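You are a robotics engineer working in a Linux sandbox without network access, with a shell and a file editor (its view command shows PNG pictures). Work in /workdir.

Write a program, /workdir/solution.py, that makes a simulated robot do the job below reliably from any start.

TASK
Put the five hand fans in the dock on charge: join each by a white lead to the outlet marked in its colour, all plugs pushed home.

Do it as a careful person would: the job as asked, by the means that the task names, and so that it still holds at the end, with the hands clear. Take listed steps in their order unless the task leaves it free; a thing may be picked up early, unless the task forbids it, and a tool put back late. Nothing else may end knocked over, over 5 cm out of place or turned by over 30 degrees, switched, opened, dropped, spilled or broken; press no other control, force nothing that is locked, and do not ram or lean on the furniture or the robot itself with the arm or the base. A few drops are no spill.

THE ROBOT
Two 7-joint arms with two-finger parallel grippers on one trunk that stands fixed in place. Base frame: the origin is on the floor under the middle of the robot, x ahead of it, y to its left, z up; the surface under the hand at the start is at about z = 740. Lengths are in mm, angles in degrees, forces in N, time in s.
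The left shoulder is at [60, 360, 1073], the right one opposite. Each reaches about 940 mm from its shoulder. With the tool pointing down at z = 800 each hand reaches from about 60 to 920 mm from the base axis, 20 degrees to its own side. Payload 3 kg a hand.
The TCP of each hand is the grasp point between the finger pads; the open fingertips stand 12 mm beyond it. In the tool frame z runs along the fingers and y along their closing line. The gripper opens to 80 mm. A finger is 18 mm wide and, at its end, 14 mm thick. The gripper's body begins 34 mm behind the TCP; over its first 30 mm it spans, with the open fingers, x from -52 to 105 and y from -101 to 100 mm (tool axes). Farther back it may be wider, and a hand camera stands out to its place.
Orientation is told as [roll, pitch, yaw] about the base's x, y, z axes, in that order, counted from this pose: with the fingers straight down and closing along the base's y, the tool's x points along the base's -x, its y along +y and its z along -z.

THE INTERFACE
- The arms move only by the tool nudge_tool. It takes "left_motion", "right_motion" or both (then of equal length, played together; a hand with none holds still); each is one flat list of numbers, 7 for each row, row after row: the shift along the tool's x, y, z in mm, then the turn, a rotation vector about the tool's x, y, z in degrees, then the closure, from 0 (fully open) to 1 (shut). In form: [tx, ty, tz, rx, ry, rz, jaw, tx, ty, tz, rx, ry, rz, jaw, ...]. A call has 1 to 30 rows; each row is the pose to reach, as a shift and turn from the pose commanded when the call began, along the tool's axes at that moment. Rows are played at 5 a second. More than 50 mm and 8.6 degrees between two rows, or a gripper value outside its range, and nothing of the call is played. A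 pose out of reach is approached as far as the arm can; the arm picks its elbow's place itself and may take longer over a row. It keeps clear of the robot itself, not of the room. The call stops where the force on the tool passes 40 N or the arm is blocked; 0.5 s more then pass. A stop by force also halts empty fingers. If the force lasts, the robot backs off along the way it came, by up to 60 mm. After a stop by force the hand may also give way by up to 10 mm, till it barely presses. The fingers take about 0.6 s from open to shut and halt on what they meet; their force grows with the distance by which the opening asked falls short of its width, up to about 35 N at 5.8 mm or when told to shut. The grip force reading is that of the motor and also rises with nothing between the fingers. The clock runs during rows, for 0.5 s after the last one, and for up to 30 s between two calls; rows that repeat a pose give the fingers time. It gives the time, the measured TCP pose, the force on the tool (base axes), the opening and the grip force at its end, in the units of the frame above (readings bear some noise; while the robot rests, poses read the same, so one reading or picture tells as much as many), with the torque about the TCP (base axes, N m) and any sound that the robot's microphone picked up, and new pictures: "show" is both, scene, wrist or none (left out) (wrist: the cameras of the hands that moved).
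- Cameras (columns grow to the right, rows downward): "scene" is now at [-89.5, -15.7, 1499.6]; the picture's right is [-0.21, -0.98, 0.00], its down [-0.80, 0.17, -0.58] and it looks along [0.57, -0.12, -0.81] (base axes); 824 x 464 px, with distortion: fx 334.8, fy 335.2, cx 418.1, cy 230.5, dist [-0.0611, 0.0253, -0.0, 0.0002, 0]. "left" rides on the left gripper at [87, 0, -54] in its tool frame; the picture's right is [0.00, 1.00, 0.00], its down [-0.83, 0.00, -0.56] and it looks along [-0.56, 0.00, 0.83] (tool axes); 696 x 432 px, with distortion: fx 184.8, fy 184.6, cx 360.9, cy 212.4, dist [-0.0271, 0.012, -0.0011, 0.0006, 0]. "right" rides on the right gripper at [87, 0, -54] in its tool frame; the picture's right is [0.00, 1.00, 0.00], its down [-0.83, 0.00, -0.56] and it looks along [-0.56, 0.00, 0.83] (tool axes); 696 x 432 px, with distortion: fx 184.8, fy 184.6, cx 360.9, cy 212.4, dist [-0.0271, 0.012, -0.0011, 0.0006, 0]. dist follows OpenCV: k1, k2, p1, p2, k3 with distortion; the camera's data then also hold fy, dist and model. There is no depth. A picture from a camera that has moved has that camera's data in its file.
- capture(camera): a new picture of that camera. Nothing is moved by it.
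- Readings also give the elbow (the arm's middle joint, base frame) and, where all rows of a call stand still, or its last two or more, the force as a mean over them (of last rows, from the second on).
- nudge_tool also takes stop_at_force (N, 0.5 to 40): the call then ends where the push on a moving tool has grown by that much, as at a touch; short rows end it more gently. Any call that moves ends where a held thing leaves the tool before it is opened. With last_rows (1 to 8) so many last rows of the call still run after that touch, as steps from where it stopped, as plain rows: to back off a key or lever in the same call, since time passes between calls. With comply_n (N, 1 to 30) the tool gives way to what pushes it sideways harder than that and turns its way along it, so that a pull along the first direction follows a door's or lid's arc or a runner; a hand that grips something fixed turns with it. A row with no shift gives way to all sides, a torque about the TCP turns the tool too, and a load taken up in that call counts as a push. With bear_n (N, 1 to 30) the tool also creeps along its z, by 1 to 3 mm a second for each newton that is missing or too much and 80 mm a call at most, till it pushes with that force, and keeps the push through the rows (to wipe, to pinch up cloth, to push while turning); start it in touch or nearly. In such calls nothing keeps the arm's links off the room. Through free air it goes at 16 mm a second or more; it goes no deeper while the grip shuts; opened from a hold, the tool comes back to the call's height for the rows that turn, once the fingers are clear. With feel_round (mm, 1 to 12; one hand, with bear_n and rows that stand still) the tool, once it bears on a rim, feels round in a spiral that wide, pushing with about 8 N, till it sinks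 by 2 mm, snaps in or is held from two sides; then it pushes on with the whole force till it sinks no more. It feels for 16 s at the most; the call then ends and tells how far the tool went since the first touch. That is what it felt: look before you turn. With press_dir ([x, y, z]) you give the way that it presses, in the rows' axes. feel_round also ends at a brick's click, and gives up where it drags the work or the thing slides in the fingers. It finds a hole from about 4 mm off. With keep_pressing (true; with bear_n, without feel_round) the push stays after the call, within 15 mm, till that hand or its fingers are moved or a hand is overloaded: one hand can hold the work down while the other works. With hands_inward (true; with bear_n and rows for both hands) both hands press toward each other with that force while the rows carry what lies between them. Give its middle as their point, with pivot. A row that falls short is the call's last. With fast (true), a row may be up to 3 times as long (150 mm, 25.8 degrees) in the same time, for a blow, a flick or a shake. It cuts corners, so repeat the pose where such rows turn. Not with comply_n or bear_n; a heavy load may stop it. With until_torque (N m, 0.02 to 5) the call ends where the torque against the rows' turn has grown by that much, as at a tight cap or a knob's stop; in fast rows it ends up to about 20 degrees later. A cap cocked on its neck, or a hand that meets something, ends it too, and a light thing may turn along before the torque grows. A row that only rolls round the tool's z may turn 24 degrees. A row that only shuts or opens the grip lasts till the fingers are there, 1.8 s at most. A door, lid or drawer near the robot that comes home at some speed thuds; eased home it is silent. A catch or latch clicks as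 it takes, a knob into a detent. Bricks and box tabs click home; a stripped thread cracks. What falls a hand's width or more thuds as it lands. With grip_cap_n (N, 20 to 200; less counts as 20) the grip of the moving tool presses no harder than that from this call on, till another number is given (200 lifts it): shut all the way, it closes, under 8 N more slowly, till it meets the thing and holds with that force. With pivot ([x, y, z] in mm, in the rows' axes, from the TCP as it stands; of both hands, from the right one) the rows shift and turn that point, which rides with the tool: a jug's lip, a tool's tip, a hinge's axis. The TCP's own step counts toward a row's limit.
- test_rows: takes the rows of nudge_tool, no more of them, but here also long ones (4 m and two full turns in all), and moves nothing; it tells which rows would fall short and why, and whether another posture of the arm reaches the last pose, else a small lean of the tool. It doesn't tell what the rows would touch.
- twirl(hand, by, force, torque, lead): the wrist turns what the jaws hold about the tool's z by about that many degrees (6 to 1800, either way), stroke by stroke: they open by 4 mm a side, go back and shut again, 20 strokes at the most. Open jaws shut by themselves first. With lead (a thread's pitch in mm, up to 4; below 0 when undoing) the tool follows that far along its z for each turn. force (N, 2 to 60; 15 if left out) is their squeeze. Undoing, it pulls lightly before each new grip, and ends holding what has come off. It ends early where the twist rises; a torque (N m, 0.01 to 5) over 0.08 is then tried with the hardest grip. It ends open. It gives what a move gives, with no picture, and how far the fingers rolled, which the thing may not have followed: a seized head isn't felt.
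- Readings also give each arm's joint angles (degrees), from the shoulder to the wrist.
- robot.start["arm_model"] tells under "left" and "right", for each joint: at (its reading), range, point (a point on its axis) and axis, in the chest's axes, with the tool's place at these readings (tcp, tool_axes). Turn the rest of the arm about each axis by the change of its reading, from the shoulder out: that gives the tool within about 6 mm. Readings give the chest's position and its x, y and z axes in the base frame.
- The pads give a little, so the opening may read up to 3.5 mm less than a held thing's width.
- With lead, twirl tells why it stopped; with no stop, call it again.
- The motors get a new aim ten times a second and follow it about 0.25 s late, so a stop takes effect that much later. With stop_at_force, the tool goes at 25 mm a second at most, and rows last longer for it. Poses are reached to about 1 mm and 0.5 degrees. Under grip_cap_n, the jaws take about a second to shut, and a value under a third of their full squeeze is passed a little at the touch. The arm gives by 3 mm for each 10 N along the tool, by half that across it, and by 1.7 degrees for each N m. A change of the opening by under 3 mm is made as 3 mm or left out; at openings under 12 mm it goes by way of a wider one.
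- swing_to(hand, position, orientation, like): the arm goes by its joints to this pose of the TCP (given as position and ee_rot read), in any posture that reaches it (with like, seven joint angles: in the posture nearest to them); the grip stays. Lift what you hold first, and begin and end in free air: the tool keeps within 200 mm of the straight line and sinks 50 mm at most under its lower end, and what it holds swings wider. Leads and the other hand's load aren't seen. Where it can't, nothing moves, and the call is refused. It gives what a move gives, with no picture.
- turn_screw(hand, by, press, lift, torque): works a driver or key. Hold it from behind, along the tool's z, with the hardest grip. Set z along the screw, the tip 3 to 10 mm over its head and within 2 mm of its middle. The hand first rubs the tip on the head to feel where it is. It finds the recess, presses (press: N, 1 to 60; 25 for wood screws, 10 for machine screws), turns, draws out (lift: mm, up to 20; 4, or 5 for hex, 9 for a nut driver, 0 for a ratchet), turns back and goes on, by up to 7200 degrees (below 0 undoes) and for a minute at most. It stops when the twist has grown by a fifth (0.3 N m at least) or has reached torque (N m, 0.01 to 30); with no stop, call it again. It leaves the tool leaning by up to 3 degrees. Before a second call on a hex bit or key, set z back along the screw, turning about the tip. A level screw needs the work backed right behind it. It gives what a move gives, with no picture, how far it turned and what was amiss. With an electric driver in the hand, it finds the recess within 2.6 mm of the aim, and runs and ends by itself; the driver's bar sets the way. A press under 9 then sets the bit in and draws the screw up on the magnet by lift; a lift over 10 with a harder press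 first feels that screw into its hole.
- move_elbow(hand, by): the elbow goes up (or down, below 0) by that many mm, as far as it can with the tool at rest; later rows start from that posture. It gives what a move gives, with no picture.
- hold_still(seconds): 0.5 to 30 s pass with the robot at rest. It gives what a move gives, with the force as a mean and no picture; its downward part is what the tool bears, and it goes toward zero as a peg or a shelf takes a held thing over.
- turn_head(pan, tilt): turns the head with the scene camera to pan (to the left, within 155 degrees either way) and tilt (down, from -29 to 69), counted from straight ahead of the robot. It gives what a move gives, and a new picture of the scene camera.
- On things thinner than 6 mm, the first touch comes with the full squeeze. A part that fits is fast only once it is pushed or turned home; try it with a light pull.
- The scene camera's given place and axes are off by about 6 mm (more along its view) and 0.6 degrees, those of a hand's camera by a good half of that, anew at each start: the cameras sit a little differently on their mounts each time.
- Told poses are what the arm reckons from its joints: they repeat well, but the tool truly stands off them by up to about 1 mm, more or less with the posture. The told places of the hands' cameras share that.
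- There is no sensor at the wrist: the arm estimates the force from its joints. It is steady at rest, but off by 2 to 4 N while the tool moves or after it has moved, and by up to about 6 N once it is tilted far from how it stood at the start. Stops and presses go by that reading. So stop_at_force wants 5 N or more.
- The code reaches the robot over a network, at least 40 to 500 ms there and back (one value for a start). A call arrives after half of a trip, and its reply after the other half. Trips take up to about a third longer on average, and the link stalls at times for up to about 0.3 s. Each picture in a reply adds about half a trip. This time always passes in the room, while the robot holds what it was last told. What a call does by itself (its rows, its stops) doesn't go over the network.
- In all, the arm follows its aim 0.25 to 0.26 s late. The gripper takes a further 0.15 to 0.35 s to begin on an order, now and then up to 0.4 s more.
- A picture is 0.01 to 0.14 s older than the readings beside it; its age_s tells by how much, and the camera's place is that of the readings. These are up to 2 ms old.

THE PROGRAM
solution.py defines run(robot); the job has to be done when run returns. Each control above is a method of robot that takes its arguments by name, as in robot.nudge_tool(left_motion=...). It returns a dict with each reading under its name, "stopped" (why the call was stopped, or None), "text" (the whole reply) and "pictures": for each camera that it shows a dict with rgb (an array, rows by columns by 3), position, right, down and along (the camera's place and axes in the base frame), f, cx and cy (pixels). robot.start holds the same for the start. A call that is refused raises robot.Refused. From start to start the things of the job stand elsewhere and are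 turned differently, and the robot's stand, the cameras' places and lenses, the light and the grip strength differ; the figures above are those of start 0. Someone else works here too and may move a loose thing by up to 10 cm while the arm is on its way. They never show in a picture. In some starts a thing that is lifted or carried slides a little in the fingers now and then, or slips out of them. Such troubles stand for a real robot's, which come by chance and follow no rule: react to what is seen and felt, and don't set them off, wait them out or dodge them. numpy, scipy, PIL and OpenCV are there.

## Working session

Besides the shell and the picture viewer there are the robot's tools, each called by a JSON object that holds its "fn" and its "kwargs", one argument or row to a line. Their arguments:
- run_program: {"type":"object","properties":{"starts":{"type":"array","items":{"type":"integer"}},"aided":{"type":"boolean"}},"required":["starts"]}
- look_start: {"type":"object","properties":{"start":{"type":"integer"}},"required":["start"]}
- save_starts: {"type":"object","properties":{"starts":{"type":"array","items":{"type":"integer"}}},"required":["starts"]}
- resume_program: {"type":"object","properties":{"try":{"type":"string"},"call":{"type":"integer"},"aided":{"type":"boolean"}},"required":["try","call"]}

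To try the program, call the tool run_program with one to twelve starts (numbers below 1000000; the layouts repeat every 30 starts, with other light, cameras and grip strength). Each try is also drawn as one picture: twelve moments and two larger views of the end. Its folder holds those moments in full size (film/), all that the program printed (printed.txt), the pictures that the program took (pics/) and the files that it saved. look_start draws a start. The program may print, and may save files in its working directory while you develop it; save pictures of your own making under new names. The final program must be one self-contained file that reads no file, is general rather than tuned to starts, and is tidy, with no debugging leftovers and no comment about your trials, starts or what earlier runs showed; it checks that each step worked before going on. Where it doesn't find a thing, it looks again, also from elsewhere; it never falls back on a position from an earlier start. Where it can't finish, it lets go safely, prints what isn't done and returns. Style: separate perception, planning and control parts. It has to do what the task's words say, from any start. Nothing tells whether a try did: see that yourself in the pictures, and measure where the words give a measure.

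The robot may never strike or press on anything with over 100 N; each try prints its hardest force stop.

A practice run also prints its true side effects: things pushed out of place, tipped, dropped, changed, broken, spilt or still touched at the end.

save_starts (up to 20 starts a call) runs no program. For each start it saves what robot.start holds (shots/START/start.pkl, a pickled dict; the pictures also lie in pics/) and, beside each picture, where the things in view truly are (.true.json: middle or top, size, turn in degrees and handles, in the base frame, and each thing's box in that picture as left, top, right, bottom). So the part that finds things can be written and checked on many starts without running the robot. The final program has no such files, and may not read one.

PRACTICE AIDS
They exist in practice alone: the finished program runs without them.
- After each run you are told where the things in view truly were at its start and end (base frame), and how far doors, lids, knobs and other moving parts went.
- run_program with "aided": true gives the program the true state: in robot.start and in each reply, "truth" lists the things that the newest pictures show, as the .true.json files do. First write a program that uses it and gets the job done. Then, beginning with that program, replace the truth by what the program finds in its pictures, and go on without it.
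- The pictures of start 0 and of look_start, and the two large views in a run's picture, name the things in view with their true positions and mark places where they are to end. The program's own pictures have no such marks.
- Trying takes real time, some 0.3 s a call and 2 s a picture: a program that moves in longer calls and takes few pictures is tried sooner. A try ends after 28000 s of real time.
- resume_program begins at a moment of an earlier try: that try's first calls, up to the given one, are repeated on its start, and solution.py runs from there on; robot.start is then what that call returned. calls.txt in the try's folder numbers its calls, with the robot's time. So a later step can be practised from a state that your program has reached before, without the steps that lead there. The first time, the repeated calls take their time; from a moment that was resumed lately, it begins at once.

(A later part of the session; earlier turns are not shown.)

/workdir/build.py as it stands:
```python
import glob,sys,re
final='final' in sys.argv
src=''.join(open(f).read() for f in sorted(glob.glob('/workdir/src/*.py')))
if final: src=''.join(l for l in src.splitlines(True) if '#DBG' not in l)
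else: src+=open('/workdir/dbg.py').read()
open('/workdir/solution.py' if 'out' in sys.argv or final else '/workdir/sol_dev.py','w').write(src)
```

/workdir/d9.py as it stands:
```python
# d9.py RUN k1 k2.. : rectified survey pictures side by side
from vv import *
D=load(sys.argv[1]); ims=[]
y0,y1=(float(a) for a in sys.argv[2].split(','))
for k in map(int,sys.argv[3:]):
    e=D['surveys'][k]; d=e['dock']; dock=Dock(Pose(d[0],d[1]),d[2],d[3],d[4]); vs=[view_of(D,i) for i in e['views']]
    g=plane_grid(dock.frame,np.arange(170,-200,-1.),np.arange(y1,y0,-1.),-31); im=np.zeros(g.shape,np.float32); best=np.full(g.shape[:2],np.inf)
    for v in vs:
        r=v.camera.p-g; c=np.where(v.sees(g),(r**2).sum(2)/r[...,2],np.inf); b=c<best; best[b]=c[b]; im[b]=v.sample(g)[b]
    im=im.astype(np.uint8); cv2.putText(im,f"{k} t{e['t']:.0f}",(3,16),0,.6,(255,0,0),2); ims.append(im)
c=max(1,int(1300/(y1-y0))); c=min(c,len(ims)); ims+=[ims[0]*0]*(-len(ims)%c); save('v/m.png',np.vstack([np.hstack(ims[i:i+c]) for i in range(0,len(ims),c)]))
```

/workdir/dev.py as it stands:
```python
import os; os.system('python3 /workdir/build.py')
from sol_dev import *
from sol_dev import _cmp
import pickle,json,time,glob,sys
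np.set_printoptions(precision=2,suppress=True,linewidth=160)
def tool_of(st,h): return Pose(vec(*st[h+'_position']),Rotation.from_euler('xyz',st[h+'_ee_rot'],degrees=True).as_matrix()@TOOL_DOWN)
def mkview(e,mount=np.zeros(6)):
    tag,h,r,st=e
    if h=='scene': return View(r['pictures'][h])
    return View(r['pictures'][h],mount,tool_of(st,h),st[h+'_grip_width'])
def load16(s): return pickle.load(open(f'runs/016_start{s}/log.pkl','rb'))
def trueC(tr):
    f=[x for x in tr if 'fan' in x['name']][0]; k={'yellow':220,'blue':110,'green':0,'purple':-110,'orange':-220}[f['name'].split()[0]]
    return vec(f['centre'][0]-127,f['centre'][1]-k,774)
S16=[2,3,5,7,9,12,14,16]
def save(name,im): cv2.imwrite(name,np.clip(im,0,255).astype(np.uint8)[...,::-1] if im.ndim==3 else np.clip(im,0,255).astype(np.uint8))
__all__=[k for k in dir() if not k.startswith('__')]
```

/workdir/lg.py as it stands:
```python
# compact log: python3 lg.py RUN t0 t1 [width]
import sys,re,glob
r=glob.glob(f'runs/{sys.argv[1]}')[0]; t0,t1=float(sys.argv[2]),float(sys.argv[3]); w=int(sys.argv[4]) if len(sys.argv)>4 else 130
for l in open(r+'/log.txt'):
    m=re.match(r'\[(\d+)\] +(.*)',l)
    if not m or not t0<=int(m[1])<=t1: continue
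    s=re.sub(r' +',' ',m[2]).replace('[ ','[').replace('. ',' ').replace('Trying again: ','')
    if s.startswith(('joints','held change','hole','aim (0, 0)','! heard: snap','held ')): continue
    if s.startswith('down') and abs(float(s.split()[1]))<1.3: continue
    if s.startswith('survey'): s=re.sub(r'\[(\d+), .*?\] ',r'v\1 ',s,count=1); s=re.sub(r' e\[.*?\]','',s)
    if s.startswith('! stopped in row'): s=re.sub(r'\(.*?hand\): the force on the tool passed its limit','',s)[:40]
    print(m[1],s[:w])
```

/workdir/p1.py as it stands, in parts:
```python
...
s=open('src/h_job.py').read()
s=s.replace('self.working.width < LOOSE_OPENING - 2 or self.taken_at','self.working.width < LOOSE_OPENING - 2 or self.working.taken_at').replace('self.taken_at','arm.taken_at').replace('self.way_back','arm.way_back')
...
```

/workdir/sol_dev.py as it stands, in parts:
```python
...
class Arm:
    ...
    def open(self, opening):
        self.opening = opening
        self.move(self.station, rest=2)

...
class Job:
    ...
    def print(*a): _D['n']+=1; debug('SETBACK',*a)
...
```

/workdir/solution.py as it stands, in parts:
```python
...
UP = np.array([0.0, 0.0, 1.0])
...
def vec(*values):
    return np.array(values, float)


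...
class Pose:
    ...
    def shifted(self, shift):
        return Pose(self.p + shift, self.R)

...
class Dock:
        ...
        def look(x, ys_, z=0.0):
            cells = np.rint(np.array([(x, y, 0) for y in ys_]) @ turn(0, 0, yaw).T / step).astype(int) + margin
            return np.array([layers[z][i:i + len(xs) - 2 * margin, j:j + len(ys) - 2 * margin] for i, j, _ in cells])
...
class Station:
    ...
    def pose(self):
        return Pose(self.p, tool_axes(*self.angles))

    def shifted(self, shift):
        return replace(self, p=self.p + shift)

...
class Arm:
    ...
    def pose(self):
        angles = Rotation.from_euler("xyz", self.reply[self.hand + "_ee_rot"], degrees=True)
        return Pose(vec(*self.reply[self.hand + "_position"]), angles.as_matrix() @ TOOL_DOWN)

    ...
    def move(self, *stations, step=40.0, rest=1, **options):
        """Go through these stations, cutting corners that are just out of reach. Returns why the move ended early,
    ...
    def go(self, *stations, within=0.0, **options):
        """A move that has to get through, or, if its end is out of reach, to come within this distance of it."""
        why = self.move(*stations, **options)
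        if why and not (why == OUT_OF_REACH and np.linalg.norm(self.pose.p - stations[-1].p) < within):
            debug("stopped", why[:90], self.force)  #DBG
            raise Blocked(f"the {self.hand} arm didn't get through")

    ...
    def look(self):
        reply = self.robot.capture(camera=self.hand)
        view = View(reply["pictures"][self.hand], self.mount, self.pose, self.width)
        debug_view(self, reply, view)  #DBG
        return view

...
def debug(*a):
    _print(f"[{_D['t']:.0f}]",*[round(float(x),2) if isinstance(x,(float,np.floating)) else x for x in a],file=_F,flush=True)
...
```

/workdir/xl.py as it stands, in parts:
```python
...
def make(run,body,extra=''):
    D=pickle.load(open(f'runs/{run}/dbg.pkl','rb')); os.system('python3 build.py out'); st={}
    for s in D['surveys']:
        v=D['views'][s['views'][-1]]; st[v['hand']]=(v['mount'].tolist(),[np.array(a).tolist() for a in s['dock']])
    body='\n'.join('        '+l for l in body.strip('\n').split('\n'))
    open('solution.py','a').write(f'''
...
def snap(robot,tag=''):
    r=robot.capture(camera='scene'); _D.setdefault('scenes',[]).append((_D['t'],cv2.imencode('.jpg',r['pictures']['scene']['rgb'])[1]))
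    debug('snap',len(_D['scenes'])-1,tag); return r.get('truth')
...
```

```bash
cd /workdir && python3 lg.py 058_start127 430 720 170 | grep -v -E "aim|push|held|hole|down|ease|lane|tether|out of reach|leads" | head -40; echo; python3 lg.py 058_start131 1780 2000 170 | grep -v -E "aim|push|held|hole|down|ease|lane|tether|out of reach|leads" | head -30; echo; python3 lg.py 058_start132 815 1050 170 | grep -v -E "aim|push|held|hole|down|ease|lane|tether|out of reach|leads" | head -30
```

```text
458 after 51
474 survey 6 v52 9 plugs; l[427 -35 750.] h-118 r90 p-0 s0.76 tilt76
474 leaning False 89.99 -0.03 0.51
474 carry large 0.0 [427.2 -35.5 756.7] [61.7 0 0 ] [379.1 -149.4 745.5] 30.0
496 close 57 l[428 -34 750.] h-119 r90 p-0 s0.65 e[3.1 2 0.3] tilt76
502 grip 8.2
517 caged 58 l[380 -146 750.] h-136 r90 p-0 s0.55 e[1.6 -1 0.6] tilt90
538 survey 7 v59 9 plugs; l[379 -147 749.] h-135 r82 p1 s0.86 tilt90
538 leaning False 82.01 0.76 -0.91
538 carry large 0.0 [379.3 -146.7 755.8] [45 0 0.] [378.9 30.6 745.5] -0.0
560 close 64 l[379 -146 749.] h-134 r82 p1 s0.56 e[1.2 -0.1 0.5] tilt90
567 grip 8.2
582 caged 65 l[381 30 750.] h-177 r90 p0 s0.78 e[1.5 -2 0.1] tilt90
602 survey 8 v66 9 plugs; l[380 30 750.] h-177 r90 p0 s0.74 tilt90
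602 leaning False 89.98 0.01 0.47
602 carry large 0.0 [380.3 30 756.7] [2.8 0 0 ] [379 -119.4 745.5] 15.0
623 close 71 l[378 30 750.] h-177 r90 p0 s0.58 e[-0.6 -2 -0 ] tilt90
630 grip 8.0
644 caged 72 l[383 -117 750.] h-151 r90 p-0 s0.76 e[1.5 -2 -0.1] tilt90
666 survey 9 v73 9 plugs; l[382 -118 750.] h-147 r90 p-0 s0.77 tilt81
666 leaning False 89.97 -0.05 0.5
666 carry large 0.0 [381.6 -117.9 756.7] [32.7 0 0 ] [378.9 30.6 745.5] -0.0
687 close 78 l[381 -118 750.] h-147 r90 p-0 s0.57 e[1.2 1 0.4] tilt81
694 grip 8.2
708 caged 79 None

1782 after 166
1802 survey 20 v167 1 plugs; l[480 -178 749.] h167 r90 p0 s0.70 tilt90
1802 leaning False 89.93 0.0 0.51
1802 carry large 0.0 [480.1 -177.7 755.3] [-12.5 0 0 ] [437.7 -289.7 744.1] -0.0
1815 close 172 l[480 -178 749.] h167 r90 p0 s0.70 e[-0 -0.6 -0.3] tilt90
1823 grip 8.2
1838 caged 173 l[436 -290 749.] h-175 r90 p0 s0.76 e[0.3 -0.7 -0.4] tilt90
1862 survey 21 v174 1 plugs; l[436 -290 749.] h-175 r90 p-0 s0.59 tilt90
1862 leaning False 89.9 -0.01 0.5
1862 carry large 0.0 [436 -289.8 755.3] [4.5 0 0 ] [427.6 -94.7 744.1] -15.0
1876 close 179 l[436 -290 749.] h-175 r90 p-0 s0.59 e[0 -0.6 -0.2] tilt90
1884 grip 8.2
1899 caged 180 l[427 -94 749.] h165 r90 p0 s0.74 e[-0.3 -0.7 -0.5] tilt90
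1922 survey 22 v181 1 plugs; l[427 -94 749.] h164 r90 p-0 s0.62 tilt90
1922 leaning False 89.94 -0.01 0.48
1922 carry large 0.0 [427.2 -94.4 755.3] [-15.8 0 0 ] [427.7 -259.7 744.1] -0.0
1935 close 186 l[427 -94 749.] h164 r90 p-0 s0.62 e[-0 -0.6 -0.6] tilt90
1943 grip 8.2
1958 caged 187 None
1981 survey 23 v188 1 plugs; l[428 -260 749.] h-177 r90 p-0 s0.62 tilt90
1981 leaning False 89.93 -0.01 0.49
1981 carry large 0.0 [428.4 -259.8 755.3] [3.1 0 0 ] [427.6 -124.7 744.1] -0.0
1994 close 193 l[428 -260 749.] h-177 r90 p-0 s0.62 e[0.4 -0.6 -0.2] tilt90

815 ! stopped in row 4  at 40 N (the reading
815 stopped stopped in row 4 (right hand): the force on the tool passed its limit at 40 N (the reading [-1.4 0.5 1.3]
815 SETBACK the right arm didn't get through.
836 survey 11 v97 5 plugs; l[439 -283 748.] h-174 r90 p0 s0.72 tilt90
836 leaning False 89.94 0.01 0.44
836 carry large 0.0 [438.7 -282.5 754.4] [5.5 0 0 ] [427.2 -118.4 743.2] -0.0
852 close 103 l[439 -283 748.] h-174 r90 p0 s0.72 e[0.8 0.3 -1.4] tilt90
858 grip 8.4
871 caged 104 None
894 survey 12 v105 5 plugs; l[433 -120 749.] h174 r90 p-0 s0.69 tilt84
894 leaning False 89.95 -0.03 0.52
894 carry large 0.0 [432.6 -120.1 756.1] [-6.3 0 0 ] [428 -240.1 744.9] 75.0
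914 close 111 l[433 -120 749.] h174 r90 p-0 s0.69 e[0.7 0.6 1.1] tilt84
921 grip 8.4
934 caged 112 l[427 -240 749.] h-133 r90 p0 s0.78 e[0.5 -1.4 -0.5] tilt90
956 survey 13 v113 5 plugs; l[427 -240 749.] h-132 r90 p-0 s0.77 tilt90
956 leaning False 89.92 -0.01 0.51
956 carry large 0.0 [427.5 -240.2 756.1] [48.4 0 0 ] [438.2 -60.1 744.9] -105.0
978 close 119 l[427 -241 749.] h-132 r90 p-0 s0.54 e[-0.5 -1.4 -0.1] tilt90
984 grip 8.4
998 caged 120 l[439 -59 749.] h111 r90 p0 s0.81 e[0.3 -0.4 -0.3] tilt90
1021 survey 14 v121 5 plugs; l[440 -59 749.] h113 r90 p-0 s0.80 tilt90
1021 leaning False 89.92 -0.01 0.5
1021 carry large 0.0 [439.9 -59 756.1] [-67.2 0 0 ] [428.1 -210.1 744.9] 60.0
1043 close 127 l[440 -59 749.] h113 r90 p-0 s0.80 e[1.3 -1.4 -0.4] tilt90
1049 grip 8.4
```

```bash
cd /workdir; ls; grep -l -i "topple\|tip_over\|roll" src_0*/h_job.py | head -20
```

```text
18: tilted grasp a=45 if collision-free else RELAY (vertical grasp, lay in clear spot, regrasp); topple on-edge plugs with finger sweep; pivot on hub wall for 3 middle fans (a>=57);
a1.py
a2.py
build.py
cal16.pkl
d1.py
d10.py
d11.py
d12.py
d13.py
d14.py
d15.py
d16.py
d2.py
d20.py
d21.py
d22.py
d23.py
d24.py
d25.py
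d26.py
d27.py
d28.py
d29.py
d3.py
d30.py
d31.py
d32.py
d4.py
d5.py
d6.py
d7.py
d8.py
d9.py
dbg.py
dev.py
e1.py
e2.py
e3.py
e4.py
e5.py
e6.py
e7.py
e8.py
e9.py
ed.py
exp1.py
fm.py
go.py
held.pkl
kin.py
layouts.pkl
lg.py
lib0.py
lib1.py
mont.py
ov.py
p1.py
pics
res.py
runs
sc.py
shots
sol_dev.py
solution.py
src
src_023
src_031
src_031b
src_036
src_040
src_044
src_045
src_046
src_051
src_055
src_057
src_058
st1.py
st2.py
st3.py
st4.py
st5.py
st6.py
st7.py
start0
t_cal.py
t_cord.py
t_dock.py
t_fin.py
t_geo.py
t_id.py
t_pitch.py
t_plug.py
t_stand.py
t_sur.py
t_teth.py
tile.py
v
vv.py
x1.py
x2.py
x3.py
x4.py
x5.py
xl.py
src_023/h_job.py
src_031/h_job.py
src_031b/h_job.py
src_036/h_job.py
src_040/h_job.py
src_044/h_job.py
src_045/h_job.py
src_046/h_job.py
src_051/h_job.py
src_055/h_job.py
src_057/h_job.py
src_058/h_job.py
```

```bash
cd /workdir; python3 d9.py 058_start131 -420,20 20 21 22 23 24 25
```

```text
(no output)
```

View /workdir/v/m.png

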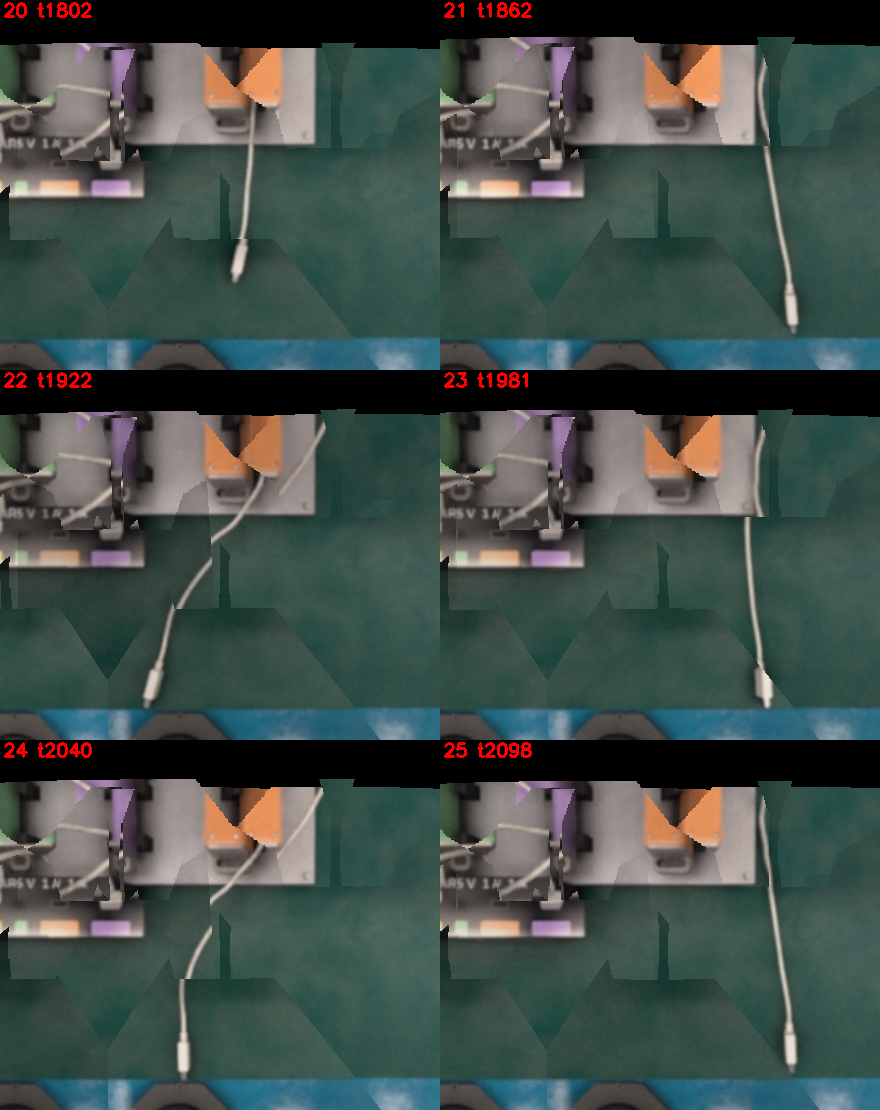

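```bash
cd /workdir
python3 lg.py 058_start123 90 330 150 | grep -v -E "lane|tether|out of reach" | head -48
```

```text
111 survey 1 v18 10 plugs; 
111 leads [-82,-227 -115,-208 d23c] [-80,193 -118,189 d7c] *[-85,74 -123,75 d9c] [0,-200 -37,-206 d19c] [-3,198 -39,188 d7c]
111 leaning False 0.02 -0.02 0.5
111 carry small 0.0 [534.1 113.2 752.7] [-93.6 0 0 ] [478.3 174.3 743.3] -45.0
135 close 23 s[534 114 744.] h86 r0 p-0 s0.82 e[0.5 0 0.2] tilt90
142 grip 12.4
153 caged 24 s[478 173 743.] h129 r0 p0 s0.85 e[1.2 -0.6 0.7] tilt90
156 grip 12.4
156 transfer 0 4 [-130 0.1 -34 ]
179 aim (0.5, 0.0, 0)
184 push [0.1 0.3 -1 ] [2.5 -1.3 -2.3] False 12.4
185 aim (-1.25, 0.0, 0)
190 push [-0.9 -0.5 1.5] [1.2 -2.3 -0.7] False 12.4
192 sweep [0 1 0.]
195 down 5.32 [2 -1.9 1.8]
195 aim (-1.25, 0.0, 0)
200 push [0 -0.4 5.6] [1.9 -2.3 -1.2] False 12.4
202 sweep [-0 -1 -0.]
205 down 2.72 [1.3 -2.5 0 ]
205 aim (-1.25, 0.0, 0)
209 push [-0.1 -0.6 6.1] [2 -2.3 -0.9] False 12.4
212 sweep [-1 0 -0.]
214 down 4.62 [2.3 -2.9 -0.1]
214 aim (-1.25, 0.0, 0)
219 push [0.9 -0.2 6 ] [1 -1.4 -0.5] False 12.4
220 aim (2.25, 0.0, 2)
224 push [-0.4 0 6 ] [0 -3.8 -0.4] False 12.4
225 aim (-2.0, 0.0, 0)
229 push [0.6 0.7 6.2] [1.4 -2.4 1.6] False 12.4
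230 aim (1.0, -1.25, 0)
234 push [0.5 -1.1 5.8] [0.9 -3 -0.1] False 12.4
235 aim (3.5, 0.0, 3)
239 push [0.2 0.2 6.1] [1.4 -3.1 0.1] False 12.4
240 aim (-2.25, -0.5, -1)
244 push [-0.3 0.1 6 ] [0.5 -3.3 0.7] False 12.4
246 aim (-0.25, -1.5, 0)
250 push [0.1 -1 4.1] [1.5 -2.7 -0.1] False 12.4
251 aim (0.75, 1.75, 0)
255 push [0.8 0.1 5.3] [2 -1.2 1 ] False 12.2
256 aim (1.0, -1.0, 0)
261 push [0.5 -0.4 -2.8] [1.6 -1.4 -1 ] False 12.4
265 push [0.6 0.2 -4.4] [1.4 -3.7 2.5] False 12.4
265 lean -5
270 push [0.7 1.2 -5.5] [-3.8 -7.8 24.7] False 12.2
272 lean -10
276 push [0.4 1 -5.6] [1.8 -2.9 2.3] False 12.4
276 lean -15
280 push [0.4 -0.2 -6.5] [-2.2 -5.3 19.5] False 12.2
```

```bash
cd /workdir && python3 lg.py 058_start131 960 1180 150 | grep -v -E "lane|tether|out of reach" | head -34;  python3 lg.py 058_start131 1125 1240 150 | grep -v -E "lane|tether|out of reach" | head -30
```

```text
965 push [-0.1 0.7 -0.7] [0 0.9 1.4] False 12.0
966 aim (2.0, -1.0, 1)
972 push [-0.2 -0.1 -1 ] [-0.5 2 1.5] False 12.0
973 aim (-0.25, -1.5, 0)
978 push [-0 -0.4 -1.1] [-2 0.6 3.5] False 12.0
980 aim (3.75, 0.0, 3)
985 push [-0.4 0.5 -0.8] [-0.9 -1.3 5.1] False 12.0
986 aim (-3.0, 0.0, -3)
992 push [0.3 0.1 -1.4] [0.2 0.5 3.3] False 12.0
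993 aim (0.0, 0.75, 0)
999 push [-0.2 0.2 -1.2] [-3.1 1.4 2.6] False 12.0
1000 aim (3.75, -0.75, 3)
1006 push [0.1 0.2 -0.5] [-1.4 2 1.8] False 12.0
1007 aim (1.75, 1.75, 0)
1012 push [0 -0.6 -1.1] [-2.2 3.6 3.5] False 12.0
1013 aim (-2.0, -1.25, 0)
1019 push [0.1 0.3 -1.1] [-3 3.3 3.9] False 12.0
1020 aim (-4.5, 0.0, -7)
1026 push [0.6 0 -2 ] [-2.5 3.7 0.3] False 12.0
1027 aim (-2.0, 1.5, 0)
1032 push [-0.5 0.6 -1.3] [-0.3 3.8 4 ] False 12.0
1034 aim (5.5, 0.25, 3)
1039 push [0.3 -0.2 -1.2] [0.1 2.5 0.2] False 12.0
1041 aim (0.0, -0.75, 0)
1046 push [-0.4 0.5 -1.3] [-0.5 0.5 1.6] False 12.0
1048 aim (1.5, -2.25, 0)
1053 push [0.1 0.2 -1.3] [0.1 1.8 1.4] False 12.0
1054 aim (1.75, 2.5, 0)
1060 push [0.2 -0.1 -1.1] [-0.2 3.4 2.6] False 12.0
1061 aim (-5.75, 0.0, -10)
1067 push [0.4 0.3 -2.6] [0.3 1.1 1.9] False 12.0
1071 push [4.5 0.6 -7 ] [7.7 1.7 25.3] False 12.0
1073 lean 0
1080 push [4.1 1 -8.5] [1.1 1.3 24.2] False 12.0
1128 push [1.7 -0.1 -8.5] [-2.4 -0.2 26 ] False 12.0
1130 lean 4
1136 push [2.5 -0.7 -7.6] [-1.4 1 3.4] False 12.0
1136 after 101
1136 SETBACK the small plug didn't go into its hole.
1147 down 6.0 [0.4 1.6 2.4]
1171 survey 11 v102 6 plugs; 
1171 leads [-9,162 -47,159 d22c] *[-101,-206 -89,-175 d106] [-4,-193 -41,-185 d98]
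1171 leaning True 0.01 -0.0 0.51
1184 close 107 s[468 -166 744.] h111 r0 p-0 s0.84 e[-1.1 -0.9 0.1] tilt90
1192 grip 12.0
1192 transfer 0 4 [-130 -143 -34.]
1218 aim (0.5, 0.0, 0)
1224 push [-0.3 1.1 -0.3] [0.2 0.3 2.6] False 12.0
1225 aim (0.75, -0.5, 0)
1230 push [-0.3 0.7 -2.8] [-1.5 0 1.8] False 12.0
1234 push [0.6 0.4 -7.1] [-6.3 -1.3 24.5] True 12.0
```

```bash
cd /workdir && grep -n -E "held|hole|after|close|caged" runs/058_start123/log.txt | sed -n 1,8p | cut -c1-150; python3 lg.py 058_start123 280 400 150 | grep -v -E "lane|tether|out of reach" | head -30; grep -E "held|hole|close|caged|grip" runs/058_start131/log.txt | awk '{t=$1; gsub(/[\[\]]/,"",t); if (t>860 && t<960) print}' | cut -c1-160; python3 vv.py 058_start123 2 1.9 180,150,540,390 25 26
```

```text
11:[135] close 23 s[534. 114. 744.] h86 r0 p-0 s0.82 e[0.5 0.  0.2] tilt90
15:[153] caged 24 s[478. 173. 743.] h129 r0 p0 s0.85 e[ 1.2 -0.6  0.7] tilt90
19:[176] held 25 s[738.  40. 869.] h98 r82 p-89 s0.62 e[ 0.4 -0.4  0.6] tilt1
20:[176] held change [ 0.1 -0.1 -0. ] [ 0.   0.1 -0.5] 12.4
21:[176] hole 1.25
73:[310] after 26
74:[310] SETBACK Trying again: the small plug didn't go into its hole.
81:[365] close 32 s[485. 154. 748.] h173 r17 p-26 s0.88 e[ 0.1 -1.6  1.7] tilt63
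280 push [0.4 -0.2 -6.5] [-2.2 -5.3 19.5] False 12.2
282 lean -20
285 push [0.2 -1.1 -6.7] [1.8 -2.3 3.8] False 12.4
285 lean -20
290 push [0.5 -0.2 -7 ] [-6.2 -8.5 23.9] False 12.2
291 lean -15
295 push [2.8 0.7 -6.5] [0.8 -2 2.1] False 12.4
295 lean -10
300 push [-0.2 1.1 -6.2] [-2.5 -6.6 22.4] False 12.2
302 lean -5
306 push [0.6 -0.6 -4.8] [3.4 -2.2 2.9] False 12.4
306 lean 4
310 push [-0.4 1.1 -3.3] [0.6 -3.6 3.6] False 12.4
310 after 26
310 SETBACK the small plug didn't go into its hole.
342 survey 2 v27 10 plugs; l[521 11 747.] h-141 r4 p-15 s0.78 tilt72 / s[485 154 747.] h173 r17 p-26 s0.69 tilt63
342 leads [-82,-228 -114,-208 d19c] [0,-200 -37,-206 d15c] [-80,194 -118,189 d9c] [-2,198 -39,188 d8c] *[-134,114 -98,-28 d112]
342 leaning False 16.91 -26.48 -3.58
342 carry small 0.0 [485.3 153.9 754.3] [-6.8 0 0 ] [477.9 39.3 743.3] -15.0
365 close 32 s[485 154 748.] h173 r17 p-26 s0.88 e[0.1 -1.6 1.7] tilt63
372 grip 12.4
378 down 3.28 [0.8 0 -0.5]
387 caged 33 s[483 37 743.] h170 r0 p-0 s0.50 FALSE
393 grip 14.0
393 SETBACK the fingers didn't shut cleanly on the small plug.
[904] close 99 s[ 460. -160.  744.] h124 r0 p-0 s0.82 e[-1.1  0.2  0.1] tilt90
[912] grip 12.0
[935] held 100 s[686. -69. 871.] h-44 r44 p-90 s0.54 e[-0.3  1.   0.1] tilt13
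[935] held change [-0.2 -0.3 -0. ] [-0.   0.1  0.4] 12.0
[935] hole 0.25
```

View /workdir/v/m.png

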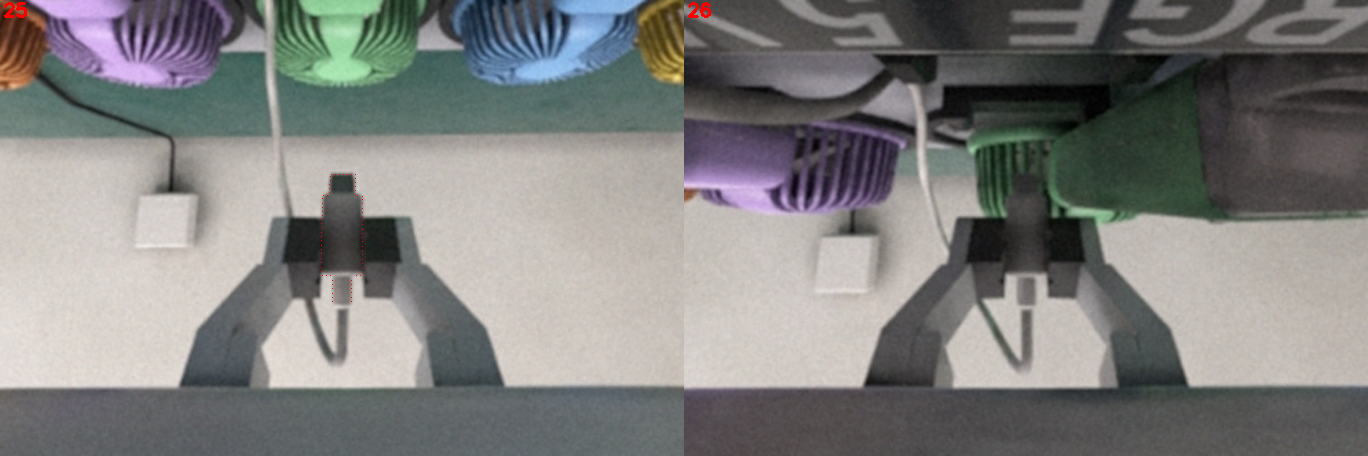

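```bash
cd /workdir && cat fm.py; python3 fm.py 058_start123 | head; cat dbg.py | sed -n 1,80p
```

```text
# fm.py RUN : when fans / seated small plugs moved (truth)
import pickle,sys,numpy as np
D=pickle.load(open(f'runs/{sys.argv[1]}/dbg.pkl','rb')); last={}
for i,e in enumerate(D['views']):
    for x in e['truth'] or []:
        if 'fan' in x['name']:
            c=np.array(x['centre']); p=last.get(x['name'])
            if p is not None and (np.linalg.norm(c-p[0])>2.5 or abs(x['tilt']-p[2])>2): print(x['name'],'between views',p[1],i,'t',round(D['views'][p[1]]['t']),round(e['t']),c-p[0],'tilt',x['tilt'])
            last[x['name']]=(c,i,x['tilt'])
green hand fan between views 25 26 t 176 310 [ 0. 27.  7.] tilt 1
green hand fan between views 95 96 t 957 1015 [ 8. 10. -2.] tilt 1

import pickle as _pk, sys as _sys, time as _tm
np.set_printoptions(precision=1,suppress=True,linewidth=200)
_D={'views':[],'surveys':[],'plugs':[],'t':0,'n':0}
_F=open('log.txt','w') if __name__!='sol_dev' else _sys.stdout
_print=print
def debug(*a):
    _print(f"[{_D['t']:.0f}]",*[round(float(x),2) if isinstance(x,(float,np.floating)) else x for x in a],file=_F,flush=True)
def debug_reply(arm,r):
    _D['t']=r['t']
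    ex=[l for l in r['text'].split('\n') if not l.startswith(('left_','right_','chest','head','t:','stops so','pictures','left joints','right joints')) and 'joints allow' not in l and 'changed by as much as was asked' not in l]
    if ex: debug('   !',' | '.join(ex)[:150])
def debug_view(arm,r,v):
    p=dict(r['pictures'][arm.hand]); p['rgb']=cv2.imencode('.png',p['rgb'])[1]
    v.no=len(_D['views']); v.truth=r.get('truth'); _D['views'].append(dict(pic=p,hand=arm.hand,tool=(v.tool.p,v.tool.R),opening=v.opening,mount=arm.mount,truth=r.get('truth'),t=_D['t']))
def _cmp(views,p):
    T=[x for v in views for x in (v.truth or []) if 'plug' in x['name']]
    s=f"{p.shape.name[0]}{p.pose.p.round()} h{heading(p.axis):.0f} r{p.roll:.0f} p{p.pitch:.0f} s{p.score:.2f}"
    if T:
        x=min(T,key=lambda x:np.linalg.norm(x['centre']-p.pose.p)); e=x['centre']-p.pose.p
        s+=f" e{p.pose.local(x['centre'])} tilt{x['tilt']}" if x['name'][0]==p.shape.name[0] and np.linalg.norm(e)<9 else ' FALSE'
    return s
def debug_survey(arm,S):
    d=S.dock; _D['surveys'].append(dict(views=[v.no for v in S.views],dock=(d.frame.p,d.frame.R,d.outlets,d.sockets,d.outlet_of_fan),t=_D['t']))
    odd=[s for p in S.plugs for s in [_cmp(S.views,p)] if 'FALSE' in s or p.score<.6 or p.roll>10 or abs(p.pitch)>3]
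    debug('survey',len(_D['surveys'])-1,[v.no for v in S.views],len(S.plugs),'plugs;',' / '.join(odd))
def debug_plug(tag,v,p):
    if p is None: return debug(tag,v.no,None)
    _D['plugs'].append((tag,v.no,p.shape.name,p.pose.p.copy(),p.pose.R.copy(),p.score)); debug(tag,v.no,_cmp([v],p))
def debug_leads(J):
    f=lambda p:'-' if p is None else '%d,%d'%tuple(J.working.dock.frame.local(p.pose.p)[:2])
    debug('  leads',*[f"{'*' if l is J.lead else ''}[{f(l.small)} {f(l.large)} d{l.doubt:.0f}{'' if l.cord is None else 'c'}]" for l in J.leads])
def debug_after(J,arm):
    v=arm.look(); debug('after',v.no)
def debug_final(J):
    arm=J.working; v=J.dock_views(arm,arm.dock.frame.apply((0,110*arm.side,0)))[-1]
    debug('final',v.no)
def debug_end(robot):
    _pk.dump(_D,open('dbg.pkl','wb'))

if __name__!='sol_dev':
    def print(*a): _D['n']+=1; debug('SETBACK',*a)
def debug_scene(J):
    r=J.robot.capture(camera='scene'); T=[x for x in r.get('truth') or [] if x['name']=='large plug']
    _D.setdefault('scenes',[]).append((_D['t'],cv2.imencode('.jpg',r['pictures']['scene']['rgb'])[1]))
    if T and J.lead.large:
        x=min(T,key=lambda x:np.linalg.norm((x['centre']-J.working.pose.p)[:2])-.5*x['centre'][2]); debug('scene',len(_D['scenes'])-1,J.working.dock.frame.local(J.working.pose.p).round(),J.working.dock.frame.local(x['centre']).round(),x['tilt'])
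```

```bash
cd /workdir && cat > st8.py <<'EOF'
import glob,re,sys,numpy as np
R=[]
for d in sorted(glob.glob('runs/05[5-9]_*')+glob.glob('runs/06*')):
    try: L=open(d+'/log.txt').read().splitlines()
    except: continue
    down=None; cur=None
    for i,l in enumerate(L):
        w=l.split()
        if len(w)<2: continue
        if w[1]=='down' and cur is None: down=float(w[2])
        if w[1]=='held' and w[2]=='change': cur=dict(run=d[5:],t=w[0],down=down,ch=[float(x) for x in re.search(r'\[([^\]]*)\]',l[l.index('change'):])[1].split()],w=float(w[-1]),p=[])
        if cur is not None and w[1] in('aim','lean','sweep'): cur['p'].append(w[1][0])
        if cur is not None and w[1]=='push':
            v=[float(x) for x in re.search(r'push \[([^\]]*)\]',l)[1].split()]; cur['p'].append((-v[2],'True' in l))
        if cur is not None and w[1]=='after': R.append(cur); cur=None
import pickle; pickle.dump(R,open('v/ins.pkl','wb'))
if __name__=='__main__':
  for r in R:
    if r['w']<14 and (sum(x=='a' for x in r['p'])>1 or len(sys.argv)>1): print(r['run'],r['t'],'down',r['down'],'ch',r['ch'][0],' '.join(x if isinstance(x,str) else f"{x[0]:.1f}{'*'*x[1]}" for x in r['p'][:16]))
  for sm in (1,0):
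    S=[r for r in R if (r['w']<14)==sm]; print(len(S), 'first', np.histogram([r['p'][1][0] for r in S],np.arange(-1,9,.5))[0])
EOF
python3 st8.py | cut -c1-170
```

```text
055_start30 [450] down -0.33 ch -1.4 a 0.0 a -0.1 a -0.3 a 0.2 a 0.0 a 2.7 6.6*
055_start30 [926] down -0.43 ch -0.7 a 1.0 a 3.2 6.9*
056_start45 [799] down -0.32 ch 0.2 a 0.7 a 4.0 7.2*
056_start60 [251] down 0.6 ch 0.4 a -0.1 a 2.2 7.0*
056_start60 [518] down -0.18 ch 0.9 a -0.9 a 2.2 6.2*
056_start86 [198] down 0.61 ch -0.6 a 0.7 a -0.0 a 0.4 a 0.3 a 0.3 a 0.2 a 0.6 a 0.3
056_start86 [1187] down -0.5 ch -0.0 a -0.3 a 2.6 6.2*
056_start86 [1431] down 0.41 ch -1.0 a 0.7 a 0.6 a 0.4 a 2.9 5.4*
056_start86 [2357] down 0.61 ch -1.0 a 0.5 a 4.5 6.7*
057_start62 [400] down 0.11 ch -0.8 a 0.6 a 0.3 a 0.2 a 0.4 a 0.2 a 0.2 a 4.1 6.8*
057_start69 [158] down 0.3 ch 2.1 a 0.8 a 0.5 a 3.6 7.8*
057_start77 [711] down 0.42 ch -2.5 a -1.6 a 0.8 0.7 a 3.8 6.4*
058_start123 [176] down 0.16 ch 0.1 a 1.0 a -1.5 s a -5.6 s a -6.1 s a -6.0 a -6.0 a
058_start124 [211] down 0.35 ch -0.1 a 0.5 a 2.9 7.3*
058_start124 [486] down 0.65 ch -0.9 a 1.2 a 3.5 7.8*
058_start125 [445] down 0.06 ch 0.3 a 0.5 a 0.4 a 3.0 6.9*
058_start125 [1241] down 0.91 ch 1.9 a 0.7 a 0.7 a 3.4 7.4*
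058_start126 [242] down 0.44 ch 2.0 a -0.1 a 3.4 6.7*
058_start126 [611] down 0.44 ch 0.9 a 1.2 a 3.3 6.9*
058_start126 [1874] down 0.64 ch 1.6 a 0.4 a 0.2 a 2.8 6.9*
058_start127 [433] down -0.53 ch 0.8 a 0.2 a 2.6 6.7*
058_start127 [1565] down 0.1 ch -0.0 a 0.3 a 2.0 6.8*
058_start128 [172] down -0.01 ch -0.4 a 0.5 a 2.9 6.6*
058_start128 [1484] down 0.59 ch -0.4 a -0.8 a 1.8 5.7*
058_start130 [425] down -0.51 ch -0.8 a -0.3 a 2.2 6.5*
058_start131 [191] down 0.34 ch -0.7 a -0.2 a 0.8 6.6*
058_start131 [600] down -0.22 ch -0.3 a 0.2 a 2.7 6.7*
058_start131 [935] down 0.54 ch -0.2 a 0.8 a 0.9 a 0.6 a 0.7 a 1.0 a 1.1 a 0.8 a 1.4
058_start131 [1214] down 0.44 ch -0.5 a 0.3 a 2.8 7.1*
058_start131 [1550] down -0.12 ch -0.2 a 0.6 a 3.4 7.3*
058_start132 [340] down -0.19 ch 1.3 a 0.5 a 2.9 7.3*
058_start132 [1734] down 1.45 ch 0.8 a -0.1 a 0.1 a -0.2 a 3.2 6.6*
058_start134 [179] down 0.68 ch 2.6 a 0.4 a 0.2 a 3.0 7.0*
058_start134 [603] down 0.48 ch 0.2 a 0.3 a 3.2 6.9*
124 first [ 2  6  8 13  5  3  5 24 26 17  8  3  0  0  0  0  0  1  0]
119 first [ 2  3  5  2  3  3  3  3  2  9 27 23 11  7  4  2  4  2  1]
```

```bash
cd /workdir && ls runs/058_start123; grep -n -E " (17[6-9]|18[0-9]|19[0-6])\.[0-9]" runs/058_start123/calls.txt | cut -c1-200 | head -20; cat xl.py; cat x5.py | head -30
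```

```text
calls.txt
dbg.pkl
film
film.png
log.txt
pics
printed.txt
solution.py
84:84 177.8 s nudge_tool
85:85 178.9 s nudge_tool
86:86 179.9 s nudge_tool
87:87 181.0 s nudge_tool
88:88 183.7 s nudge_tool
89:89 184.9 s nudge_tool
90:90 186.0 s nudge_tool
91:91 187.2 s nudge_tool
92:92 189.7 s nudge_tool
93:93 190.8 s nudge_tool
94:94 192.5 s nudge_tool
95:95 193.6 s nudge_tool
96:96 195.3 s nudge_tool
97:97 196.4 s nudge_tool
# helper: build an experiment solution. xl.make(RUN, body) ; body gets J (with docks), robot
import pickle,os,numpy as np
def make(run,body,extra=''):
    D=pickle.load(open(f'runs/{run}/dbg.pkl','rb')); os.system('python3 build.py out'); st={}
    for s in D['surveys']:
        v=D['views'][s['views'][-1]]; st[v['hand']]=(v['mount'].tolist(),[np.array(a).tolist() for a in s['dock']])
    body='\n'.join('        '+l for l in body.strip('\n').split('\n'))
    open('solution.py','a').write(f'''
{extra}
def snap(robot,tag=''):
    r=robot.capture(camera='scene'); _D.setdefault('scenes',[]).append((_D['t'],cv2.imencode('.jpg',r['pictures']['scene']['rgb'])[1]))
    debug('snap',len(_D['scenes'])-1,tag); return r.get('truth')
def run(robot):
    J=Job(robot)
    for h,(m,d) in {st}.items():
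        a=J.arms[h]; a.mount=np.array(m); a.dock=Dock(Pose(np.array(d[0]),np.array(d[1])),np.array(d[2]),np.array(d[3]),d[4]); a.dock.edge=-168.0
    L,R=J.arms['left'],J.arms['right']; dock=L.dock
    try:
{body}
    finally: debug_end(robot)
''')
import os
os.system('python3 build.py out')
open('solution.py','a').write('''
def snap(robot,tag=''):
    r=robot.capture(camera='scene'); _D.setdefault('scenes',[]).append((_D['t'],cv2.imencode('.jpg',r['pictures']['scene']['rgb'])[1]))
    debug('snap',len(_D['scenes'])-1,tag); return r.get('truth')
def run(robot):
    J=Job(robot)
    try:
        for a in J.arms.values(): J.park(a)
        J.rough_dock=J.find_dock(); J.overview()
        l,o=[(l,o) for l in J.leads for o in [entangled_with(l,J.leads)] if o][0]
        front,rear=sorted((l,o),key=lambda l:np.mean([p.pose.p[0] for p in l.plugs]))
        dock=J.working.dock; arm=J.take_over('left' if dock.frame.local(l.middle)[1]>0 else 'right'); dock=arm.dock
        J.lead=rear; S=J.survey(arm); rear=J.lead
        c=cv2.intersectConvexConvex(outline(l),outline(o))[1].reshape(-1,2).mean(0); c=vec(*c,dock.table)
        debug('centre',dock.frame.local(c))
        for d in ((0,0),(0,-45),(0,45),(-55,0),(45,0)):
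            st=camera_station(c+vec(*d,135),dock.yaw); arm.move(*(J.route(arm,st) if d==(0,0) else []),st); debug('near',arm.look().no)
        plug=rear.large; g=J.best_grasps(arm,plug,Relief(S,J.leads,plug),99)[0]; J.grip(arm,plug,g); s=arm.station; foot=lifting_foot(dock,rear)
        def at(p,h): return replace(s,p=vec(*p[:2],dock.table+h))
        arm.go(at(.65*plug.pose.p+.35*foot,125),at(foot,250),step=16); snap(robot)
        arm.go(at(foot,446),step=16,rest=4); snap(robot)
        arm.go(at(dock.frame.apply((-110,arm.side*100,0)),480),step=16,rest=8); snap(robot)
    except Setback as e: debug(e)
    finally: debug_end(robot)
''')
```

```bash
cd /workdir && cat > x6.py <<'EOF'
import xl
xl.make('058_start123','''
arm=min((L,R),key=lambda a:abs(a.pose.p[1])); arm.opening=0.0
def lk(tag):
    v=arm.look(); T=[x for x in v.truth or [] if x['name'].startswith(('green','small')) and np.linalg.norm(x['centre']-arm.pose.p)<60]
    T+=[x for x in snap(robot) or [] if x['name'].startswith('green')]
    debug(tag,v.no,arm.pose.p,arm.force,[(x['name'][:5],x['centre'],x['tilt']) for x in T])
lk('pushed'); s=arm.station
for h in (1.5,3,5):
    arm.go(s.shifted(h*UP),step=3); lk(f'up{h}')
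arm.go(s.shifted(vec(-1.75,0,5)),step=3); lk('aside')
arm.move(s.shifted(vec(-1.75,0,-15)),step=1.3,stop_at_force=15.0); lk('second')
arm.go(arm.station.shifted(25*UP),step=3); lk('up')
''')
EOF
python3 x6.py; tail -3 solution.py
```

```text
        arm.move(s.shifted(vec(-1.75,0,-15)),step=1.3,stop_at_force=15.0); lk('second')
        arm.go(arm.station.shifted(25*UP),step=3); lk('up')
    finally: debug_end(robot)
```

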